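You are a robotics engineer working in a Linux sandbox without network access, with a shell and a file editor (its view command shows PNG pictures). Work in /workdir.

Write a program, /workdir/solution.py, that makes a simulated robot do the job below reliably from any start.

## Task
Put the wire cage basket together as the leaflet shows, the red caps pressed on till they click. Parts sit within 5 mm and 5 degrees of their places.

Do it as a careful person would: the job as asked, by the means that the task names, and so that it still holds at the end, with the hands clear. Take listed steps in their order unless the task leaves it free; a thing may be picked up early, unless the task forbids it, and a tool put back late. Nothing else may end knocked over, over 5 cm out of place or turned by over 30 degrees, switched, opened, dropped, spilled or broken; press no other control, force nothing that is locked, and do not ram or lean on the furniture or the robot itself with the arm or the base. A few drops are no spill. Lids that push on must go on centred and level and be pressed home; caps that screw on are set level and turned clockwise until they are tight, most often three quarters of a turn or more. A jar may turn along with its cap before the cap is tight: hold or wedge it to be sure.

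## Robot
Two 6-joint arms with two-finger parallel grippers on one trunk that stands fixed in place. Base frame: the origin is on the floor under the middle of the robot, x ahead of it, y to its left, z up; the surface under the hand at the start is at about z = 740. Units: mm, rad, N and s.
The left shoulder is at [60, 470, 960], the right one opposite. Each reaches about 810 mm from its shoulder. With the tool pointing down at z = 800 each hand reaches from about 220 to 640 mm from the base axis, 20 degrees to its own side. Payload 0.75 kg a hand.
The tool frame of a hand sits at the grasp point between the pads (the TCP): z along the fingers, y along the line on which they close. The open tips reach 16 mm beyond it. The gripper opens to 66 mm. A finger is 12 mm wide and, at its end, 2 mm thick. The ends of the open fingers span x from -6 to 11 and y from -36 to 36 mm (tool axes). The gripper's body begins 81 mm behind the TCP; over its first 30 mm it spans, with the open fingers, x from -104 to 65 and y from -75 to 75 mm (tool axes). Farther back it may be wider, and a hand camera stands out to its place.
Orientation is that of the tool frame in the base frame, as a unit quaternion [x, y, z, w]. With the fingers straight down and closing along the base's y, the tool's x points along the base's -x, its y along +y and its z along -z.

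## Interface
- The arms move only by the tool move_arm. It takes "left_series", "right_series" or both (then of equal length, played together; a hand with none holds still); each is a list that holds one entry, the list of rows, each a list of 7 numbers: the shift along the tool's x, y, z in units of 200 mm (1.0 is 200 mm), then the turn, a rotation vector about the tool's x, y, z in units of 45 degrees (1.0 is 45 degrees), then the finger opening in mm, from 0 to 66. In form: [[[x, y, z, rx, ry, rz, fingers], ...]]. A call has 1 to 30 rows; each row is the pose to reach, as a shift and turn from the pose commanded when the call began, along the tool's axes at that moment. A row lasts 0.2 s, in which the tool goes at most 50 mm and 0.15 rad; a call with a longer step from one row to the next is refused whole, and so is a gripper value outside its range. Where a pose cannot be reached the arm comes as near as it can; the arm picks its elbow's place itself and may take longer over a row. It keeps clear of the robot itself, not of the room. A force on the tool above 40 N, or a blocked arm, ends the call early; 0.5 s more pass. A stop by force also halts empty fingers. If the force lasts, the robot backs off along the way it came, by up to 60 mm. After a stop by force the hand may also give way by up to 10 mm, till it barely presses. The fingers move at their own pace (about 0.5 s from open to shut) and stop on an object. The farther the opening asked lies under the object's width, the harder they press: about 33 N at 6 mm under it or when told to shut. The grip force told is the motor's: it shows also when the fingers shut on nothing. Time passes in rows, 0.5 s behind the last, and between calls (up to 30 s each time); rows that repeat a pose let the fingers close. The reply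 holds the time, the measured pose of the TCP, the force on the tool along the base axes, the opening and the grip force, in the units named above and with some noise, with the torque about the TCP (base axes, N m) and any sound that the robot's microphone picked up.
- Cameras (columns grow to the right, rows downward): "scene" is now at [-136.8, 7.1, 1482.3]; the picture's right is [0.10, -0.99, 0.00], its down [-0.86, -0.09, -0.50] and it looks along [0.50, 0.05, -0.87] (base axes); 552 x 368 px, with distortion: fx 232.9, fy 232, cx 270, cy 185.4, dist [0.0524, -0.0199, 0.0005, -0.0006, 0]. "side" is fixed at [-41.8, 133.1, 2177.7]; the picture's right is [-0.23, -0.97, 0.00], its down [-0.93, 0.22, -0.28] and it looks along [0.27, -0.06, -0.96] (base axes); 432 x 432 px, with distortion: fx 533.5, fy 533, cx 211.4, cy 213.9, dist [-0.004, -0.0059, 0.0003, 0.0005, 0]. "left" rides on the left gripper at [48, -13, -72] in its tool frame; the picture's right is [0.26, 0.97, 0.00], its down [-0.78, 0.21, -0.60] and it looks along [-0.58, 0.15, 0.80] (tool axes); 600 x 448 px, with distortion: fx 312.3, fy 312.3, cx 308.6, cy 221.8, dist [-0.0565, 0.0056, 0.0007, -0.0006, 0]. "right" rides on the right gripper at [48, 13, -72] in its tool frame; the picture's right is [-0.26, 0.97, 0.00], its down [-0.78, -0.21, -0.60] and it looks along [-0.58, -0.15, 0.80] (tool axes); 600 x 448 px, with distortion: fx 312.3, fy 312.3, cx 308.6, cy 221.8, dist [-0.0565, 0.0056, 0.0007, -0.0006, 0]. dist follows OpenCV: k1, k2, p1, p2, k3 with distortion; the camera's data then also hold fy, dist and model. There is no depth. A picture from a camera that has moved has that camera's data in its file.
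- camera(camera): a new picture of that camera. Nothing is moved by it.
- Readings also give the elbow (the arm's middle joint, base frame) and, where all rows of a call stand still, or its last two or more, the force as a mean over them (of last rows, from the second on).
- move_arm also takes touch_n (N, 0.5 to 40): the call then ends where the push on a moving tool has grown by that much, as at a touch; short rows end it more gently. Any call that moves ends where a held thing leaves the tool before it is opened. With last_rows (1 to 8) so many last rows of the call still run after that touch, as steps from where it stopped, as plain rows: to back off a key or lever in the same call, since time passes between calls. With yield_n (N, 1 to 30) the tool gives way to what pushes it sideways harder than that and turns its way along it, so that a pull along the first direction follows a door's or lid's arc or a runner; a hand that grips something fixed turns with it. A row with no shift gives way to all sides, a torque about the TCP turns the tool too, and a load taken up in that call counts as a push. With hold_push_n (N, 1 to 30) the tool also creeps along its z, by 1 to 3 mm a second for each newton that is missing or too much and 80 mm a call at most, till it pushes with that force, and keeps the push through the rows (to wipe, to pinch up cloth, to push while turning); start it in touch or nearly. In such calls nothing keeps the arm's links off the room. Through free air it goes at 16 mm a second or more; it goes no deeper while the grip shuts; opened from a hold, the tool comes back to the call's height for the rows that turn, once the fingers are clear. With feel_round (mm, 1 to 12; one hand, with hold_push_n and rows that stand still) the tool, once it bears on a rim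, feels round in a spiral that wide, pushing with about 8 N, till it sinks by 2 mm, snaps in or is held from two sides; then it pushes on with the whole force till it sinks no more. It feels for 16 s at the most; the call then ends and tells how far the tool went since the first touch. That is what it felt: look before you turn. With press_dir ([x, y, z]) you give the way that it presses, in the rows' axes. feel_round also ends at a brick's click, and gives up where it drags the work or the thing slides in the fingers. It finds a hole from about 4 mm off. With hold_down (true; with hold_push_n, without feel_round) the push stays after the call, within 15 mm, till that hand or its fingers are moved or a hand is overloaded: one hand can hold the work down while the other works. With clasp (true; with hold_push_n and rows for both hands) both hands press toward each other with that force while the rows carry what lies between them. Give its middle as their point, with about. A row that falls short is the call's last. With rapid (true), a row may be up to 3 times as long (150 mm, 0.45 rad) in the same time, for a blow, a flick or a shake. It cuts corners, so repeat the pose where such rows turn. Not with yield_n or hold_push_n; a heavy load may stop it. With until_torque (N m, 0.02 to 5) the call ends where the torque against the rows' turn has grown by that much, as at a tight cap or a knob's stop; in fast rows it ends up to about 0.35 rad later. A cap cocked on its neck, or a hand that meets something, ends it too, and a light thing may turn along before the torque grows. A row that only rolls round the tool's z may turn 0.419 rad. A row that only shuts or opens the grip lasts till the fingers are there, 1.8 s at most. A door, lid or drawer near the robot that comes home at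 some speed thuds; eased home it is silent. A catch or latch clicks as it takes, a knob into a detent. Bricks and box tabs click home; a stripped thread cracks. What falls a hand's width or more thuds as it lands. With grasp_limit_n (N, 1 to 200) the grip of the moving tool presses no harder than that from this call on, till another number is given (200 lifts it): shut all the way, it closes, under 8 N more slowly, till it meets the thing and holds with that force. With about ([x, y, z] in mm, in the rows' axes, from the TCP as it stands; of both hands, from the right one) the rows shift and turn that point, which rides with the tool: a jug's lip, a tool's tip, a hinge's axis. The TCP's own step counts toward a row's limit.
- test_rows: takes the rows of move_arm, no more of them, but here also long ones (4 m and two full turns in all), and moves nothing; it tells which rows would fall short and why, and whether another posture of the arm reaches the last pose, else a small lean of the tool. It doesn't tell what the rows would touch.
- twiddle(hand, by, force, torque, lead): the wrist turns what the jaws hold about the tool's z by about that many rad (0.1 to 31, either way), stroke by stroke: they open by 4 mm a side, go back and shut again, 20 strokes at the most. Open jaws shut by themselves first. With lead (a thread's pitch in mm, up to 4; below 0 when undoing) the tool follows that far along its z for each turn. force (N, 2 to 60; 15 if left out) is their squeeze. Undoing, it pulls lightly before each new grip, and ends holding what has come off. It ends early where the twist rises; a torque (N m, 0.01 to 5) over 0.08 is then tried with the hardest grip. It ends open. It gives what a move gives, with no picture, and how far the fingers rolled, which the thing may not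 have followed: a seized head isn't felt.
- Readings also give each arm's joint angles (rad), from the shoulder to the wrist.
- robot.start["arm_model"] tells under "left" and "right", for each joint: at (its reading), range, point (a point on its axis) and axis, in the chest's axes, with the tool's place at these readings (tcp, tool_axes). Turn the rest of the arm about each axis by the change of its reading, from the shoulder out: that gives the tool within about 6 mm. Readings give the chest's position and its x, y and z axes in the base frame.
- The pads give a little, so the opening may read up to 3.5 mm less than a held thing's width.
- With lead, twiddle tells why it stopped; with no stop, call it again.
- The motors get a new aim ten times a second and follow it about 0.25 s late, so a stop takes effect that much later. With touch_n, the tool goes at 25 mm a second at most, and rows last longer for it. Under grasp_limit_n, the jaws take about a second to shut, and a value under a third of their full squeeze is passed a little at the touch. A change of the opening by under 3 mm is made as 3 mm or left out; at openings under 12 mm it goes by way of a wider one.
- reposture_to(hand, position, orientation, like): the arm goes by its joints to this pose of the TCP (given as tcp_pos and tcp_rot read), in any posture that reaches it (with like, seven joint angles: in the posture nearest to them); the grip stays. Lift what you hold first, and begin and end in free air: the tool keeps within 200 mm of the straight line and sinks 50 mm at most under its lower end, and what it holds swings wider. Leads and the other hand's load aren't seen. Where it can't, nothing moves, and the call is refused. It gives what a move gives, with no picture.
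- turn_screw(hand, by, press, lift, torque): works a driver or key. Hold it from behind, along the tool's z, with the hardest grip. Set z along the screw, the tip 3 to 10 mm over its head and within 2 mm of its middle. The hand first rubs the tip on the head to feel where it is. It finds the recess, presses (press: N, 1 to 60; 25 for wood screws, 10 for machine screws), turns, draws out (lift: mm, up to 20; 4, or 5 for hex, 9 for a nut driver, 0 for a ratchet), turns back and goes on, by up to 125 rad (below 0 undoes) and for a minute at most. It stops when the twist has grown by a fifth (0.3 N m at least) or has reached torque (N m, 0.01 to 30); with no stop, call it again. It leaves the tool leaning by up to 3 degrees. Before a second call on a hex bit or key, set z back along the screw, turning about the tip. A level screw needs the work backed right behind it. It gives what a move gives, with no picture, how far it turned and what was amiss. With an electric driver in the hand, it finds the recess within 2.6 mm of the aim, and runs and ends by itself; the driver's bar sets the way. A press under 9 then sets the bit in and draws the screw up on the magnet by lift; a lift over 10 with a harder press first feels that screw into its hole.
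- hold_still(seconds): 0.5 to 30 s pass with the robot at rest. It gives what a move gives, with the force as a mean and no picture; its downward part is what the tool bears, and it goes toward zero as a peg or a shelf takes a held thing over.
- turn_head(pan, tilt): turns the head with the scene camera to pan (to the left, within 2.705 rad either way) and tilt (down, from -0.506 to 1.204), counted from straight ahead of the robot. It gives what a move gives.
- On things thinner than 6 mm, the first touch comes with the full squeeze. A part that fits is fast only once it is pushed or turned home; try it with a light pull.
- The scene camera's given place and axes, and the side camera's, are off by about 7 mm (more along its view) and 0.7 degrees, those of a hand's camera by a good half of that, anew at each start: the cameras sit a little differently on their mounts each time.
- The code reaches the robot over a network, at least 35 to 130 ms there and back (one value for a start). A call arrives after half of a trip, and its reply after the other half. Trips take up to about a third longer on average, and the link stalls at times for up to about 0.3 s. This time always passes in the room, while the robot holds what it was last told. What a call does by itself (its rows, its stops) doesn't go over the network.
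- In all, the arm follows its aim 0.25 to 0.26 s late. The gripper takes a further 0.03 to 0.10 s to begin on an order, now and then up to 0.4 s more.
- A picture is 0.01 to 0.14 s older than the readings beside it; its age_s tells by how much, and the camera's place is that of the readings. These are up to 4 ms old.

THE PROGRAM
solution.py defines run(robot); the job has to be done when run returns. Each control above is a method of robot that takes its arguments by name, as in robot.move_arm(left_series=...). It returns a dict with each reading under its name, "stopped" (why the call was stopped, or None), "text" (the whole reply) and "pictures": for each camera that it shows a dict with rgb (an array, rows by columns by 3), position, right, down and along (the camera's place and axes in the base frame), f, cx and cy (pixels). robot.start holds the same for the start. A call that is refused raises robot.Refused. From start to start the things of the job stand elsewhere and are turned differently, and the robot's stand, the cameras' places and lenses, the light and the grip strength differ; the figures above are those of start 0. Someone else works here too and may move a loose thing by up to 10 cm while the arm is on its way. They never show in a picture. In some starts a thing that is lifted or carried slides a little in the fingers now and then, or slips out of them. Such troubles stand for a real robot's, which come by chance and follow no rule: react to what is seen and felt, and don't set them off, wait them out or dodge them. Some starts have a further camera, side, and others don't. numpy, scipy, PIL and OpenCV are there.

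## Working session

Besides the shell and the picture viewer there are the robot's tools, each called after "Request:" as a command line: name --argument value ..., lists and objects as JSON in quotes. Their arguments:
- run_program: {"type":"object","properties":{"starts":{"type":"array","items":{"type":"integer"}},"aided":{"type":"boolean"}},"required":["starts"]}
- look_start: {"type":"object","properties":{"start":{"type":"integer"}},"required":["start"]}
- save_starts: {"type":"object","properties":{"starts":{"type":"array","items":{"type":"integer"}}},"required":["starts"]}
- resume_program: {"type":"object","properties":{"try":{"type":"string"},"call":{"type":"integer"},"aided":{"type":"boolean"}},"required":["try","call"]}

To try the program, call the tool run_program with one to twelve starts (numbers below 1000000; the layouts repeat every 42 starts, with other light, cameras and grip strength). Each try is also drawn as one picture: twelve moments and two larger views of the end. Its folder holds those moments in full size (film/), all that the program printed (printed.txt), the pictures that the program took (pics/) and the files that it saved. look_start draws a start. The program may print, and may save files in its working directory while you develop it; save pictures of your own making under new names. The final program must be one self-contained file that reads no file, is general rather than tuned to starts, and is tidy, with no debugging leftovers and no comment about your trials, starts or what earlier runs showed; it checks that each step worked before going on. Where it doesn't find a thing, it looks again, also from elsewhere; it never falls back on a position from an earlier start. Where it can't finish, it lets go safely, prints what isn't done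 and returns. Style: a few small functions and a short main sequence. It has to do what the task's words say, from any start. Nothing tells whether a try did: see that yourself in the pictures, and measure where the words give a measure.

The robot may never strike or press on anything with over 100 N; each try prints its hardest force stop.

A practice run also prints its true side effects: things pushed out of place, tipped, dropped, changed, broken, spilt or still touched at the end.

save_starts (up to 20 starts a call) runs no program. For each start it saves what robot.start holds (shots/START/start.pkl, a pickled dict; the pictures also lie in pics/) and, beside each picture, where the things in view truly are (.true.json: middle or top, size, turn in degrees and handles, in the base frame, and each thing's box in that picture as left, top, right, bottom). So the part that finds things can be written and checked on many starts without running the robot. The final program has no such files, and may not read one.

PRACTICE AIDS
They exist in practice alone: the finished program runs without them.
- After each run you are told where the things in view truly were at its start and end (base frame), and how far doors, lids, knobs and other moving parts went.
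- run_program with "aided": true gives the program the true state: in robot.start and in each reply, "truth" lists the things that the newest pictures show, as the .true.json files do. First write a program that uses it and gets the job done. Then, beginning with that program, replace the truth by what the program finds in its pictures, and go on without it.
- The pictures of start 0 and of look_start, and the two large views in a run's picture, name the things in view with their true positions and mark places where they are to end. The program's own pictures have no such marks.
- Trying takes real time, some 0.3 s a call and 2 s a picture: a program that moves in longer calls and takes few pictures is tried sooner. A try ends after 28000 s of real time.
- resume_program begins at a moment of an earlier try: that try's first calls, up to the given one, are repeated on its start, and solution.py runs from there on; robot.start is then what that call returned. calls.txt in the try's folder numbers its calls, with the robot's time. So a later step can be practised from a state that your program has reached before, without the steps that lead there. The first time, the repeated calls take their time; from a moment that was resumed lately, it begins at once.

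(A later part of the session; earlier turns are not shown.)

Request:
run_program --starts '[240,241,242,246,247,248,249,254,258,267,40,41]'

```text
start 240: the program ran to its end; ended at 2005 s after 936 calls; force stops 1, the hardest at 43 N; side effects: none; picture: runs/030_start240/film.png
truly, at the start (base frame, mm): basket deck middle [534.0, 94.0, 774.0], turned -89.0 degrees; corner post middle [657.0, -181.0, 825.0], turned -83.0 degrees; corner post middle [665.0, -253.0, 825.0], turned -83.0 degrees; corner post middle [577.0, -190.0, 825.0], turned -83.0 degrees; corner post middle [585.0, -262.0, 825.0], turned -83.0 degrees; long wire panel middle [622.0, 422.0, 813.0], turned -86.0 degrees; long wire panel middle [558.0, 417.0, 813.0], turned -86.0 degrees; short wire panel middle [493.0, 412.0, 813.0], turned -86.0 degrees; short wire panel middle [428.0, 407.0, 813.0], turned -86.0 degrees; low wire divider middle [363.0, 402.0, 800.0], turned -86.0 degrees; post cap middle [408.0, -109.0, 749.0], turned 2.0 degrees; post cap middle [495.0, -310.0, 749.0], turned 70.0 degrees; post cap middle [376.0, -326.0, 749.0], turned 34.0 degrees; post cap middle [585.0, -108.0, 749.0], turned -75.0 degrees; panel rack middle [492.0, 412.0, 765.0], turned -86.0 degrees
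truly, at the end (base frame, mm): basket deck middle [534.0, 94.0, 774.0], turned -89.0 degrees; corner post middle [444.0, 221.0, 827.0], turned -179.0 degrees; corner post middle [683.0, 375.0, 765.0], turned -54.0 degrees; corner post middle [620.0, 223.0, 827.0], turned 91.0 degrees; corner post middle [624.0, -33.0, 827.0], turned -179.0 degrees; long wire panel middle [451.0, 93.0, 833.0], turned -87.0 degrees; long wire panel middle [622.0, 95.0, 833.0], turned -89.0 degrees; short wire panel middle [533.0, 222.0, 833.0], turned -179.0 degrees; short wire panel middle [536.0, -33.0, 833.0], turned 1.0 degrees; low wire divider middle [533.0, 95.0, 820.0], turned -179.0 degrees; post cap middle [620.0, 223.0, 906.0], turned 45.0 degrees; post cap middle [495.0, -310.0, 749.0], turned 70.0 degrees; post cap middle [747.0, 421.0, 758.0], turned -56.0 degrees; post cap middle [585.0, -108.0, 749.0], turned -75.0 degrees; panel rack middle [524.0, 402.0, 765.0], turned -85.0 degrees; leaflet middle [789.0, 89.0, 873.0], turned -89.0 degrees
truly, parts that move: light switch rocker turns from -7 (shut) to 7 (open) degrees: 7 at the start, 7 to 7 on the way, 7 at the end
Stopped, since the cap did not click. Not in place: 3 x cap.
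The left hand is not clear: the left arm was stopped: stopped in row 20 (left hand): the force on the tool passed its limit at 43 N (the readings are from after the stop); the commanded pose is now the measured one.

start 241: the program ran to its end; ended at 1169 s after 578 calls; force stops 0; side effects: none; picture: runs/030_start241/film.png
truly, at the start (base frame, mm): basket deck middle [497.0, 5.0, 774.0], turned -83.0 degrees; corner post middle [513.0, -266.0, 825.0], turned -97.0 degrees; corner post middle [504.0, -337.0, 825.0], turned -97.0 degrees; corner post middle [434.0, -256.0, 825.0], turned -97.0 degrees; corner post middle [425.0, -328.0, 825.0], turned -97.0 degrees; long wire panel middle [578.0, 373.0, 813.0], turned -86.0 degrees; long wire panel middle [513.0, 368.0, 813.0], turned -86.0 degrees; short wire panel middle [449.0, 363.0, 813.0], turned -86.0 degrees; short wire panel middle [384.0, 359.0, 813.0], turned -86.0 degrees; low wire divider middle [319.0, 354.0, 800.0], turned -86.0 degrees; post cap middle [323.0, -203.0, 749.0], turned -108.0 degrees; post cap middle [584.0, -343.0, 749.0], turned 145.0 degrees; post cap middle [354.0, -342.0, 749.0], turned -98.0 degrees; post cap middle [304.0, -18.0, 749.0], turned 126.0 degrees; post stand middle [469.0, -297.0, 755.0], turned -97.0 degrees; panel rack middle [448.0, 363.0, 765.0], turned -86.0 degrees
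truly, at the end (base frame, mm): basket deck middle [497.0, 5.0, 774.0], turned -83.0 degrees; corner post middle [394.0, 121.0, 827.0], turned -84.0 degrees; corner post middle [569.0, 142.0, 827.0], turned -83.0 degrees; corner post middle [599.0, -112.0, 827.0], turned 7.0 degrees; corner post middle [424.0, -133.0, 827.0], turned -83.0 degrees; long wire panel middle [409.0, -6.0, 833.0], turned -83.0 degrees; long wire panel middle [584.0, 14.0, 833.0], turned -83.0 degrees; short wire panel middle [513.0, -123.0, 833.0], turned 7.0 degrees; short wire panel middle [482.0, 132.0, 833.0], turned -173.0 degrees; low wire divider middle [497.0, 3.0, 820.0], turned -173.0 degrees; post cap middle [394.0, 121.0, 906.0], turned -14.0 degrees; post cap middle [599.0, -112.0, 906.0], turned 112.0 degrees; post cap middle [424.0, -133.0, 906.0], turned 27.0 degrees; post cap middle [569.0, 142.0, 906.0], turned 144.0 degrees; light switch rocker middle [836.0, 350.0, 1243.0], turned to 7.0 degrees (shut -7.0, open 7.0)
truly, parts that move: light switch rocker turns from -7 (shut) to 7 (open) degrees: 7 at the start, 7 to 7 on the way, 7 at the end

start 242: the program ran to its end; ended at 1226 s after 600 calls; force stops 0; side effects: none; picture: runs/030_start242/film.png
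truly, at the start (base frame, mm): basket deck middle [419.0, 27.0, 774.0], turned 92.0 degrees; corner post middle [501.0, -191.0, 825.0], turned -66.0 degrees; corner post middle [530.0, -257.0, 825.0], turned -66.0 degrees; corner post middle [428.0, -223.0, 825.0], turned -66.0 degrees; corner post middle [457.0, -289.0, 825.0], turned -66.0 degrees; long wire panel middle [549.0, 338.0, 813.0], turned -87.0 degrees; long wire panel middle [484.0, 335.0, 813.0], turned -87.0 degrees; short wire panel middle [419.0, 331.0, 813.0], turned -87.0 degrees; short wire panel middle [354.0, 328.0, 813.0], turned -87.0 degrees; low wire divider middle [289.0, 325.0, 800.0], turned -87.0 degrees; post cap middle [261.0, -88.0, 749.0], turned -5.0 degrees; post cap middle [320.0, -324.0, 749.0], turned -120.0 degrees; post cap middle [665.0, -149.0, 749.0], turned -119.0 degrees; post cap middle [281.0, -182.0, 749.0], turned -55.0 degrees; post stand middle [479.0, -240.0, 755.0], turned -66.0 degrees; panel rack middle [418.0, 331.0, 765.0], turned -87.0 degrees
truly, at the end (base frame, mm): basket deck middle [419.0, 27.0, 774.0], turned 92.0 degrees; corner post middle [327.0, 152.0, 827.0], turned -88.0 degrees; corner post middle [335.0, -104.0, 827.0], turned -88.0 degrees; corner post middle [511.0, -98.0, 827.0], turned 2.0 degrees; corner post middle [502.0, 158.0, 827.0], turned -88.0 degrees; long wire panel middle [507.0, 29.0, 833.0], turned -88.0 degrees; long wire panel middle [331.0, 23.0, 833.0], turned -88.0 degrees; short wire panel middle [423.0, -101.0, 833.0], turned 2.0 degrees; short wire panel middle [414.0, 155.0, 833.0], turned 2.0 degrees; low wire divider middle [418.0, 27.0, 820.0], turned -179.0 degrees; post cap middle [502.0, 158.0, 906.0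], turned 61.0 degrees; post cap middle [511.0, -98.0, 906.0], turned 29.0 degrees; post cap middle [335.0, -104.0, 906.0], turned -70.0 degrees; post cap middle [327.0, 152.0, 906.0], turned -78.0 degrees; light switch rocker middle [786.0, 400.0, 1243.0], turned to 7.0 degrees (shut -7.0, open 7.0)
truly, parts that move: light switch rocker turns from -7 (shut) to 7 (open) degrees: 7 at the start, 7 to 7 on the way, 7 at the end

start 246: the program ran to its end; ended at 1309 s after 660 calls; force stops 0; side effects: none; picture: runs/030_start246/film.png
truly, at the start (base frame, mm): basket deck middle [567.0, -17.0, 774.0], turned -101.0 degrees; corner post middle [668.0, -239.0, 825.0], turned -75.0 degrees; corner post middle [687.0, -308.0, 825.0], turned -75.0 degrees; corner post middle [590.0, -260.0, 825.0], turned -75.0 degrees; corner post middle [610.0, -330.0, 825.0], turned -75.0 degrees; long wire panel middle [663.0, 299.0, 813.0], turned -90.0 degrees; long wire panel middle [598.0, 298.0, 813.0], turned -90.0 degrees; short wire panel middle [533.0, 298.0, 813.0], turned -90.0 degrees; short wire panel middle [468.0, 297.0, 813.0], turned -90.0 degrees; low wire divider middle [403.0, 297.0, 800.0], turned -90.0 degrees; post cap middle [706.0, -439.0, 749.0], turned 42.0 degrees; post cap middle [503.0, -344.0, 749.0], turned -156.0 degrees; post cap middle [460.0, -421.0, 749.0], turned 62.0 degrees; post cap middle [639.0, -410.0, 749.0], turned -124.0 degrees; panel rack middle [532.0, 298.0, 765.0], turned -90.0 degrees
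truly, at the end (base frame, mm): basket deck middle [567.0, -17.0, 774.0], turned -101.0 degrees; corner post middle [504.0, 125.0, 827.0], turned 79.0 degrees; corner post middle [457.0, -127.0, 827.0], turned -101.0 degrees; corner post middle [678.0, 92.0, 827.0], turned -100.0 degrees; corner post middle [630.0, -159.0, 827.0], turned -100.0 degrees; long wire panel middle [480.0, -2.0, 833.0], turned -100.0 degrees; long wire panel middle [654.0, -33.0, 833.0], turned -101.0 degrees; short wire panel middle [590.0, 109.0, 833.0], turned -11.0 degrees; short wire panel middle [542.0, -143.0, 833.0], turned 170.0 degrees; low wire divider middle [566.0, -19.0, 820.0], turned 169.0 degrees; post cap middle [630.0, -159.0, 906.0], turned 69.0 degrees; post cap middle [504.0, 125.0, 906.0], turned -50.0 degrees; post cap middle [678.0, 92.0, 906.0], turned 154.0 degrees; post cap middle [457.0, -127.0, 906.0], turned 116.0 degrees
truly, parts that move: light switch rocker turns from -7 (shut) to 7 (open) degrees: 7 at the start, 7 to 7 on the way, 7 at the end

start 247: the program ran to its end; ended at 1181 s after 581 calls; force stops 0; side effects: none; picture: runs/030_start247/film.png
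truly, at the start (base frame, mm): basket deck middle [407.0, 64.0, 774.0], turned -87.0 degrees; corner post middle [492.0, -181.0, 825.0], turned -83.0 degrees; corner post middle [501.0, -252.0, 825.0], turned -83.0 degrees; corner post middle [412.0, -190.0, 825.0], turned -83.0 degrees; corner post middle [421.0, -262.0, 825.0], turned -83.0 degrees; long wire panel middle [528.0, 369.0, 813.0], turned -91.0 degrees; long wire panel middle [463.0, 371.0, 813.0], turned -91.0 degrees; short wire panel middle [398.0, 373.0, 813.0], turned -91.0 degrees; short wire panel middle [333.0, 374.0, 813.0], turned -91.0 degrees; low wire divider middle [267.0, 376.0, 800.0], turned -91.0 degrees; post cap middle [332.0, -195.0, 749.0], turned 144.0 degrees; post cap middle [263.0, -173.0, 749.0], turned 156.0 degrees; post cap middle [280.0, -272.0, 749.0], turned -49.0 degrees; post cap middle [351.0, -364.0, 749.0], turned 149.0 degrees; panel rack middle [397.0, 373.0, 765.0], turned -91.0 degrees; post stand middle [456.0, -221.0, 755.0], turned -83.0 degrees
truly, at the end (base frame, mm): basket deck middle [407.0, 64.0, 774.0], turned -87.0 degrees; corner post middle [311.0, 186.0, 827.0], turned -87.0 degrees; corner post middle [326.0, -69.0, 827.0], turned -87.0 degrees; corner post middle [487.0, 197.0, 827.0], turned 4.0 degrees; corner post middle [502.0, -59.0, 827.0], turned -177.0 degrees; long wire panel middle [319.0, 57.0, 833.0], turned 94.0 degrees; long wire panel middle [495.0, 70.0, 833.0], turned -87.0 degrees; short wire panel middle [413.0, -64.0, 833.0], turned 4.0 degrees; short wire panel middle [399.0, 191.0, 833.0], turned -177.0 degrees; low wire divider middle [406.0, 65.0, 820.0], turned -177.0 degrees; post cap middle [326.0, -69.0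, 906.0], turned 98.0 degrees; post cap middle [487.0, 197.0, 906.0], turned -167.0 degrees; post cap middle [502.0, -59.0, 906.0], turned -123.0 degrees; post cap middle [311.0, 186.0, 906.0], turned 74.0 degrees; light switch rocker middle [786.0, 400.0, 1243.0], turned to 7.0 degrees (shut -7.0, open 7.0)
truly, parts that move: light switch rocker turns from -7 (shut) to 7 (open) degrees: 7 at the start, 7 to 7 on the way, 7 at the end

start 248: the program ran to its end; ended at 1094 s after 562 calls; force stops 0; side effects: none; picture: runs/030_start248/film.png
truly, at the start (base frame, mm): basket deck middle [496.0, -17.0, 774.0], turned -90.0 degrees; corner post middle [590.0, -214.0, 825.0], turned -84.0 degrees; corner post middle [597.0, -286.0, 825.0], turned -84.0 degrees; corner post middle [510.0, -222.0, 825.0], turned -84.0 degrees; corner post middle [517.0, -294.0, 825.0], turned -84.0 degrees; long wire panel middle [565.0, 317.0, 813.0], turned -90.0 degrees; long wire panel middle [500.0, 317.0, 813.0], turned -90.0 degrees; short wire panel middle [435.0, 316.0, 813.0], turned -90.0 degrees; short wire panel middle [370.0, 316.0, 813.0], turned -90.0 degrees; low wire divider middle [304.0, 315.0, 800.0], turned -90.0 degrees; post cap middle [427.0, -381.0, 749.0], turned -36.0 degrees; post cap middle [323.0, -57.0, 749.0], turned -123.0 degrees; post cap middle [408.0, -231.0, 749.0], turned -145.0 degrees; post cap middle [760.0, -291.0, 749.0], turned 33.0 degrees; panel rack middle [434.0, 316.0, 765.0], turned -90.0 degrees
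truly, at the end (base frame, mm): basket deck middle [496.0, -17.0, 774.0], turned -90.0 degrees; corner post middle [407.0, 110.0, 827.0], turned -89.0 degrees; corner post middle [583.0, 111.0, 827.0], turned 0.0 degrees; corner post middle [409.0, -146.0, 827.0], turned -90.0 degrees; corner post middle [585.0, -145.0, 827.0], turned -179.0 degrees; long wire panel middle [407.0, -19.0, 833.0], turned -90.0 degrees; long wire panel middle [585.0, -18.0, 833.0], turned -90.0 degrees; short wire panel middle [497.0, -145.0, 833.0], turned -180.0 degrees; short wire panel middle [496.0, 110.0, 833.0], turned -179.0 degrees; low wire divider middle [497.0, -19.0, 820.0], turned -180.0 degrees; post cap middle [407.0, 110.0, 906.0], turned -24.0 degrees; post cap middle [583.0, 111.0, 906.0], turned -20.0 degrees; post cap middle [585.0, -145.0, 906.0], turned 105.0 degrees; post cap middle [409.0, -146.0, 906.0], turned 102.0 degrees; light switch rocker middle [836.0, 300.0, 1243.0], turned to 7.0 degrees (shut -7.0, open 7.0)
truly, parts that move: light switch rocker turns from -7 (shut) to 7 (open) degrees: 7 at the start, 7 to 7 on the way, 7 at the end

start 249: the program ran to its end; ended at 1149 s after 591 calls; force stops 0; side effects: none; picture: runs/030_start249/film.png
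truly, at the start (base frame, mm): basket deck middle [444.0, -80.0, 774.0], turned -3.0 degrees; corner post middle [553.0, -311.0, 825.0], turned -87.0 degrees; corner post middle [557.0, -383.0, 825.0], turned -87.0 degrees; corner post middle [473.0, -315.0, 825.0], turned -87.0 degrees; corner post middle [477.0, -387.0, 825.0], turned -87.0 degrees; long wire panel middle [587.0, 226.0, 813.0], turned -87.0 degrees; long wire panel middle [522.0, 223.0, 813.0], turned -87.0 degrees; short wire panel middle [457.0, 219.0, 813.0], turned -87.0 degrees; short wire panel middle [392.0, 216.0, 813.0], turned -87.0 degrees; low wire divider middle [327.0, 213.0, 800.0], turned -87.0 degrees; post cap middle [340.0, -275.0, 749.0], turned -108.0 degrees; post cap middle [404.0, -335.0, 749.0], turned -37.0 degrees; post cap middle [667.0, -383.0, 749.0], turned 142.0 degrees; post cap middle [439.0, -462.0, 749.0], turned -10.0 degrees; post stand middle [515.0, -349.0, 755.0], turned -87.0 degrees; panel rack middle [456.0, 219.0, 765.0], turned -87.0 degrees
truly, at the end (base frame, mm): basket deck middle [444.0, -80.0, 774.0], turned -3.0 degrees; corner post middle [311.0, -161.0, 827.0], turned -3.0 degrees; corner post middle [577.0, 1.0, 827.0], turned -94.0 degrees; corner post middle [321.0, 15.0, 827.0], turned -3.0 degrees; corner post middle [567.0, -175.0, 827.0], turned 177.0 degrees; long wire panel middle [439.0, -168.0, 833.0], turned 177.0 degrees; long wire panel middle [449.0, 8.0, 833.0], turned -3.0 degrees; short wire panel middle [317.0, -73.0, 833.0], turned -93.0 degrees; short wire panel middle [572.0, -87.0, 833.0], turned 87.0 degrees; low wire divider middle [446.0, -80.0, 820.0], turned -93.0 degrees; post cap middle [311.0, -161.0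, 906.0], turned -97.0 degrees; post cap middle [321.0, 15.0, 906.0], turned -163.0 degrees; post cap middle [567.0, -175.0, 906.0], turned 173.0 degrees; post cap middle [577.0, 1.0, 906.0], turned -92.0 degrees; light switch rocker middle [835.0, 300.0, 1243.0], turned to 7.0 degrees (shut -7.0, open 7.0)
truly, parts that move: light switch rocker turns from -7 (shut) to 7 (open) degrees: 7 at the start, 7 to 7 on the way, 7 at the end

start 254: the program ran to its end; ended at 1166 s after 585 calls; force stops 0; side effects: none; picture: runs/030_start254/film.png
truly, at the start (base frame, mm): basket deck middle [508.0, -69.0, 774.0], turned 167.0 degrees; corner post middle [561.0, -254.0, 825.0], turned -85.0 degrees; corner post middle [568.0, -326.0, 825.0], turned -85.0 degrees; corner post middle [482.0, -261.0, 825.0], turned -85.0 degrees; corner post middle [488.0, -333.0, 825.0], turned -85.0 degrees; long wire panel middle [648.0, 296.0, 813.0], turned -96.0 degrees; long wire panel middle [583.0, 303.0, 813.0], turned -96.0 degrees; short wire panel middle [519.0, 310.0, 813.0], turned -96.0 degrees; short wire panel middle [454.0, 317.0, 813.0], turned -96.0 degrees; low wire divider middle [389.0, 324.0, 800.0], turned -96.0 degrees; post cap middle [382.0, -341.0, 749.0], turned -62.0 degrees; post cap middle [650.0, -321.0, 749.0], turned -173.0 degrees; post cap middle [496.0, -439.0, 749.0], turned -154.0 degrees; post cap middle [746.0, -360.0, 749.0], turned 66.0 degrees; panel rack middle [518.0, 310.0, 765.0], turned -96.0 degrees
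truly, at the end (base frame, mm): basket deck middle [480.0, -81.0, 774.0], turned 163.0 degrees; corner post middle [331.0, -128.0, 827.0], turned -16.0 degrees; corner post middle [628.0, -35.0, 827.0], turned -107.0 degrees; corner post middle [383.0, 40.0, 827.0], turned -18.0 degrees; corner post middle [577.0, -203.0, 827.0], turned -107.0 degrees; long wire panel middle [454.0, -166.0, 833.0], turned 163.0 degrees; long wire panel middle [506.0, 3.0, 833.0], turned -17.0 degrees; short wire panel middle [357.0, -44.0, 833.0], turned -107.0 degrees; short wire panel middle [603.0, -120.0, 833.0], turned 73.0 degrees; low wire divider middle [478.0, -80.0, 820.0], turned -107.0 degrees; post cap middle [628.0, -35.0, 906.0], turned 15.0 degrees; post cap middle [331.0, -128.0, 906.0], turned -96.0 degrees; post cap middle [383.0, 40.0, 906.0], turned 116.0 degrees; post cap middle [577.0, -203.0, 906.0], turned 88.0 degrees
truly, parts that move: light switch rocker turns from -7 (shut) to 7 (open) degrees: 7 at the start, 7 to 7 on the way, 7 at the end

start 258: the program ran to its end; ended at 1139 s after 562 calls; force stops 0; side effects: none; picture: runs/030_start258/film.png
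truly, at the start (base frame, mm): basket deck middle [452.0, 75.0, 774.0], turned 18.0 degrees; corner post middle [585.0, -172.0, 825.0], turned -93.0 degrees; corner post middle [582.0, -244.0, 825.0], turned -93.0 degrees; corner post middle [506.0, -168.0, 825.0], turned -93.0 degrees; corner post middle [502.0, -240.0, 825.0], turned -93.0 degrees; long wire panel middle [596.0, 410.0, 813.0], turned -87.0 degrees; long wire panel middle [531.0, 407.0, 813.0], turned -87.0 degrees; short wire panel middle [466.0, 403.0, 813.0], turned -87.0 degrees; short wire panel middle [401.0, 400.0, 813.0], turned -87.0 degrees; low wire divider middle [336.0, 396.0, 800.0], turned -87.0 degrees; post cap middle [403.0, -305.0, 749.0], turned -51.0 degrees; post cap middle [660.0, -251.0, 749.0], turned 126.0 degrees; post cap middle [304.0, -347.0, 749.0], turned -146.0 degrees; post cap middle [601.0, -106.0, 749.0], turned -91.0 degrees; panel rack middle [466.0, 403.0, 765.0], turned -87.0 degrees; post stand middle [544.0, -206.0, 755.0], turned -93.0 degrees
truly, at the end (base frame, mm): basket deck middle [452.0, 75.0, 774.0], turned 18.0 degrees; corner post middle [303.0, 120.0, 827.0], turned -163.0 degrees; corner post middle [601.0, 30.0, 827.0], turned -162.0 degrees; corner post middle [357.0, -48.0, 827.0], turned -72.0 degrees; corner post middle [547.0, 198.0, 827.0], turned -72.0 degrees; long wire panel middle [424.0, 158.0, 833.0], turned -162.0 degrees; long wire panel middle [479.0, -9.0, 833.0], turned -163.0 degrees; short wire panel middle [574.0, 114.0, 833.0], turned -72.0 degrees; short wire panel middle [330.0, 35.0, 833.0], turned -72.0 degrees; low wire divider middle [454.0, 75.0, 820.0], turned 108.0 degrees; post cap middle [547.0, 198.0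, 906.0], turned 137.0 degrees; post cap middle [601.0, 30.0, 906.0], turned 88.0 degrees; post cap middle [303.0, 120.0, 906.0], turned 77.0 degrees; post cap middle [357.0, -48.0, 906.0], turned 15.0 degrees; light switch rocker middle [836.0, 400.0, 1243.0], turned to 7.0 degrees (shut -7.0, open 7.0)
truly, parts that move: light switch rocker turns from -7 (shut) to 7 (open) degrees: 7 at the start, 7 to 7 on the way, 7 at the end

start 267: the program ran to its end; ended at 1280 s after 618 calls; force stops 0; side effects: none; picture: runs/030_start267/film.png
truly, at the start (base frame, mm): basket deck middle [406.0, 16.0, 774.0], turned -1.0 degrees; corner post middle [545.0, -248.0, 825.0], turned -71.0 degrees; corner post middle [569.0, -316.0, 825.0], turned -71.0 degrees; corner post middle [469.0, -275.0, 825.0], turned -71.0 degrees; corner post middle [493.0, -343.0, 825.0], turned -71.0 degrees; long wire panel middle [561.0, 305.0, 813.0], turned -90.0 degrees; long wire panel middle [496.0, 305.0, 813.0], turned -90.0 degrees; short wire panel middle [431.0, 305.0, 813.0], turned -90.0 degrees; short wire panel middle [366.0, 305.0, 813.0], turned -90.0 degrees; low wire divider middle [300.0, 305.0, 800.0], turned -90.0 degrees; post cap middle [272.0, -138.0, 749.0], turned -179.0 degrees; post cap middle [295.0, -342.0, 749.0], turned -63.0 degrees; post cap middle [273.0, -276.0, 749.0], turned 39.0 degrees; post cap middle [425.0, -174.0, 749.0], turned 18.0 degrees; panel rack middle [430.0, 305.0, 765.0], turned -90.0 degrees; leaflet middle [693.0, 32.0, 873.0], turned -92.0 degrees
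truly, at the end (base frame, mm): basket deck middle [406.0, 16.0, 774.0], turned -1.0 degrees; corner post middle [276.0, -69.0, 827.0], turned 179.0 degrees; corner post middle [532.0, -74.0, 827.0], turned 180.0 degrees; corner post middle [280.0, 107.0, 827.0], turned -2.0 degrees; corner post middle [536.0, 102.0, 827.0], turned -1.0 degrees; long wire panel middle [404.0, -72.0, 833.0], turned 178.0 degrees; long wire panel middle [407.0, 105.0, 833.0], turned 179.0 degrees; short wire panel middle [534.0, 13.0, 833.0], turned -91.0 degrees; short wire panel middle [278.0, 19.0, 833.0], turned 89.0 degrees; low wire divider middle [408.0, 16.0, 820.0], turned 89.0 degrees; post cap middle [280.0, 107.0, 906.0], turned 86.0 degrees; post cap middle [532.0, -74.0, 906.0], turned 128.0 degrees; post cap middle [276.0, -69.0, 906.0], turned 34.0 degrees; post cap middle [536.0, 102.0, 906.0], turned 51.0 degrees; light switch rocker middle [785.0, 350.0, 1243.0], turned to 7.0 degrees (shut -7.0, open 7.0)
truly, parts that move: light switch rocker turns from -7 (shut) to 7 (open) degrees: 7 at the start, 7 to 7 on the way, 7 at the end; door lever turns from 0 (shut) to 40 (open) degrees: -0 at the start, -0 to -0 on the way, -0 at the end

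start 40: the program ran to its end; ended at 1093 s after 537 calls; force stops 0; side effects: none; picture: runs/030_start40/film.png
truly, at the start (base frame, mm): basket deck middle [452.0, 77.0, 774.0], turned -88.0 degrees; corner post middle [522.0, -167.0, 825.0], turned -88.0 degrees; corner post middle [525.0, -239.0, 825.0], turned -88.0 degrees; corner post middle [442.0, -170.0, 825.0], turned -88.0 degrees; corner post middle [445.0, -242.0, 825.0], turned -88.0 degrees; long wire panel middle [547.0, 407.0, 813.0], turned -85.0 degrees; long wire panel middle [482.0, 401.0, 813.0], turned -85.0 degrees; short wire panel middle [418.0, 395.0, 813.0], turned -85.0 degrees; short wire panel middle [353.0, 389.0, 813.0], turned -85.0 degrees; low wire divider middle [288.0, 383.0, 800.0], turned -85.0 degrees; post cap middle [278.0, -33.0, 749.0], turned 62.0 degrees; post cap middle [376.0, -188.0, 749.0], turned 9.0 degrees; post cap middle [281.0, -111.0, 749.0], turned 132.0 degrees; post cap middle [447.0, -310.0, 749.0], turned -74.0 degrees; post stand middle [483.0, -204.0, 755.0], turned -88.0 degrees; panel rack middle [417.0, 395.0, 765.0], turned -85.0 degrees
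truly, at the end (base frame, mm): basket deck middle [452.0, 77.0, 774.0], turned -88.0 degrees; corner post middle [361.0, 202.0, 827.0], turned -88.0 degrees; corner post middle [368.0, -54.0, 827.0], turned -88.0 degrees; corner post middle [536.0, 207.0, 827.0], turned 1.0 degrees; corner post middle [544.0, -49.0, 827.0], turned -178.0 degrees; long wire panel middle [364.0, 74.0, 833.0], turned -88.0 degrees; long wire panel middle [540.0, 79.0, 833.0], turned -88.0 degrees; short wire panel middle [456.0, -51.0, 833.0], turned 2.0 degrees; short wire panel middle [449.0, 205.0, 833.0], turned -178.0 degrees; low wire divider middle [450.0, 78.0, 820.0], turned -178.0 degrees; post cap middle [536.0, 207.0, 906.0], turned 75.0 degrees; post cap middle [368.0, -54.0, 906.0], turned -40.0 degrees; post cap middle [361.0, 202.0, 906.0], turned -105.0 degrees; post cap middle [544.0, -49.0, 906.0], turned -91.0 degrees; light switch rocker middle [785.0, 400.0, 1243.0], turned to 7.0 degrees (shut -7.0, open 7.0)
truly, parts that move: light switch rocker turns from -7 (shut) to 7 (open) degrees: 7 at the start, 7 to 7 on the way, 7 at the end

start 41: the program ran to its end; ended at 1156 s after 567 calls; force stops 0; side effects: none; picture: runs/030_start41/film.png
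truly, at the start (base frame, mm): basket deck middle [430.0, 125.0, 774.0], turned -90.0 degrees; corner post middle [597.0, -153.0, 825.0], turned -94.0 degrees; corner post middle [593.0, -225.0, 825.0], turned -94.0 degrees; corner post middle [518.0, -148.0, 825.0], turned -94.0 degrees; corner post middle [513.0, -220.0, 825.0], turned -94.0 degrees; long wire panel middle [554.0, 422.0, 813.0], turned -94.0 degrees; long wire panel middle [490.0, 426.0, 813.0], turned -94.0 degrees; short wire panel middle [425.0, 430.0, 813.0], turned -94.0 degrees; short wire panel middle [360.0, 434.0, 813.0], turned -94.0 degrees; low wire divider middle [295.0, 438.0, 800.0], turned -94.0 degrees; post cap middle [274.0, 180.0, 749.0], turned 55.0 degrees; post cap middle [413.0, -105.0, 749.0], turned -153.0 degrees; post cap middle [406.0, -224.0, 749.0], turned -18.0 degrees; post cap middle [324.0, -136.0, 749.0], turned 149.0 degrees; panel rack middle [424.0, 430.0, 765.0], turned -94.0 degrees; post stand middle [555.0, -187.0, 755.0], turned -94.0 degrees
truly, at the end (base frame, mm): basket deck middle [430.0, 125.0, 774.0], turned -90.0 degrees; corner post middle [342.0, -3.0, 827.0], turned -90.0 degrees; corner post middle [518.0, -3.0, 827.0], turned 180.0 degrees; corner post middle [342.0, 253.0, 827.0], turned -180.0 degrees; corner post middle [518.0, 253.0, 827.0], turned -89.0 degrees; long wire panel middle [519.0, 124.0, 833.0], turned -90.0 degrees; long wire panel middle [342.0, 126.0, 833.0], turned -90.0 degrees; short wire panel middle [430.0, 253.0, 833.0], turned -180.0 degrees; short wire panel middle [429.0, -3.0, 833.0], turned 180.0 degrees; low wire divider middle [429.0, 123.0, 820.0], turned 180.0 degrees; post cap middle [342.0, 253.0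, 906.0], turned -172.0 degrees; post cap middle [342.0, -3.0, 906.0], turned 158.0 degrees; post cap middle [518.0, -3.0, 906.0], turned -37.0 degrees; post cap middle [518.0, 253.0, 906.0], turned -109.0 degrees; light switch rocker middle [786.0, 450.0, 1243.0], turned to 7.0 degrees (shut -7.0, open 7.0)
truly, parts that move: light switch rocker turns from -7 (shut) to 7 (open) degrees: 7 at the start, 7 to 7 on the way, 7 at the end
```

```bash
cd /workdir; ls runs/030_start240 | head; cat runs/030_start240/printed.txt | tail -20; wc -l runs/030_start240/calls.txt; grep -n -i -E "click|snap|thud|stop" runs/030_start240/calls.txt | cut -c1-220 | tail -40
```

```text
calls.txt
film
film.png
pics
printed.txt
solution.py
Stopped, since the cap did not click. Not in place: 3 x cap.
The left hand is not clear: the left arm was stopped: stopped in row 20 (left hand): the force on the tool passed its limit at 43 N (the readings are from after the stop); the commanded pose is now the measured one.
936 runs/030_start240/calls.txt
```

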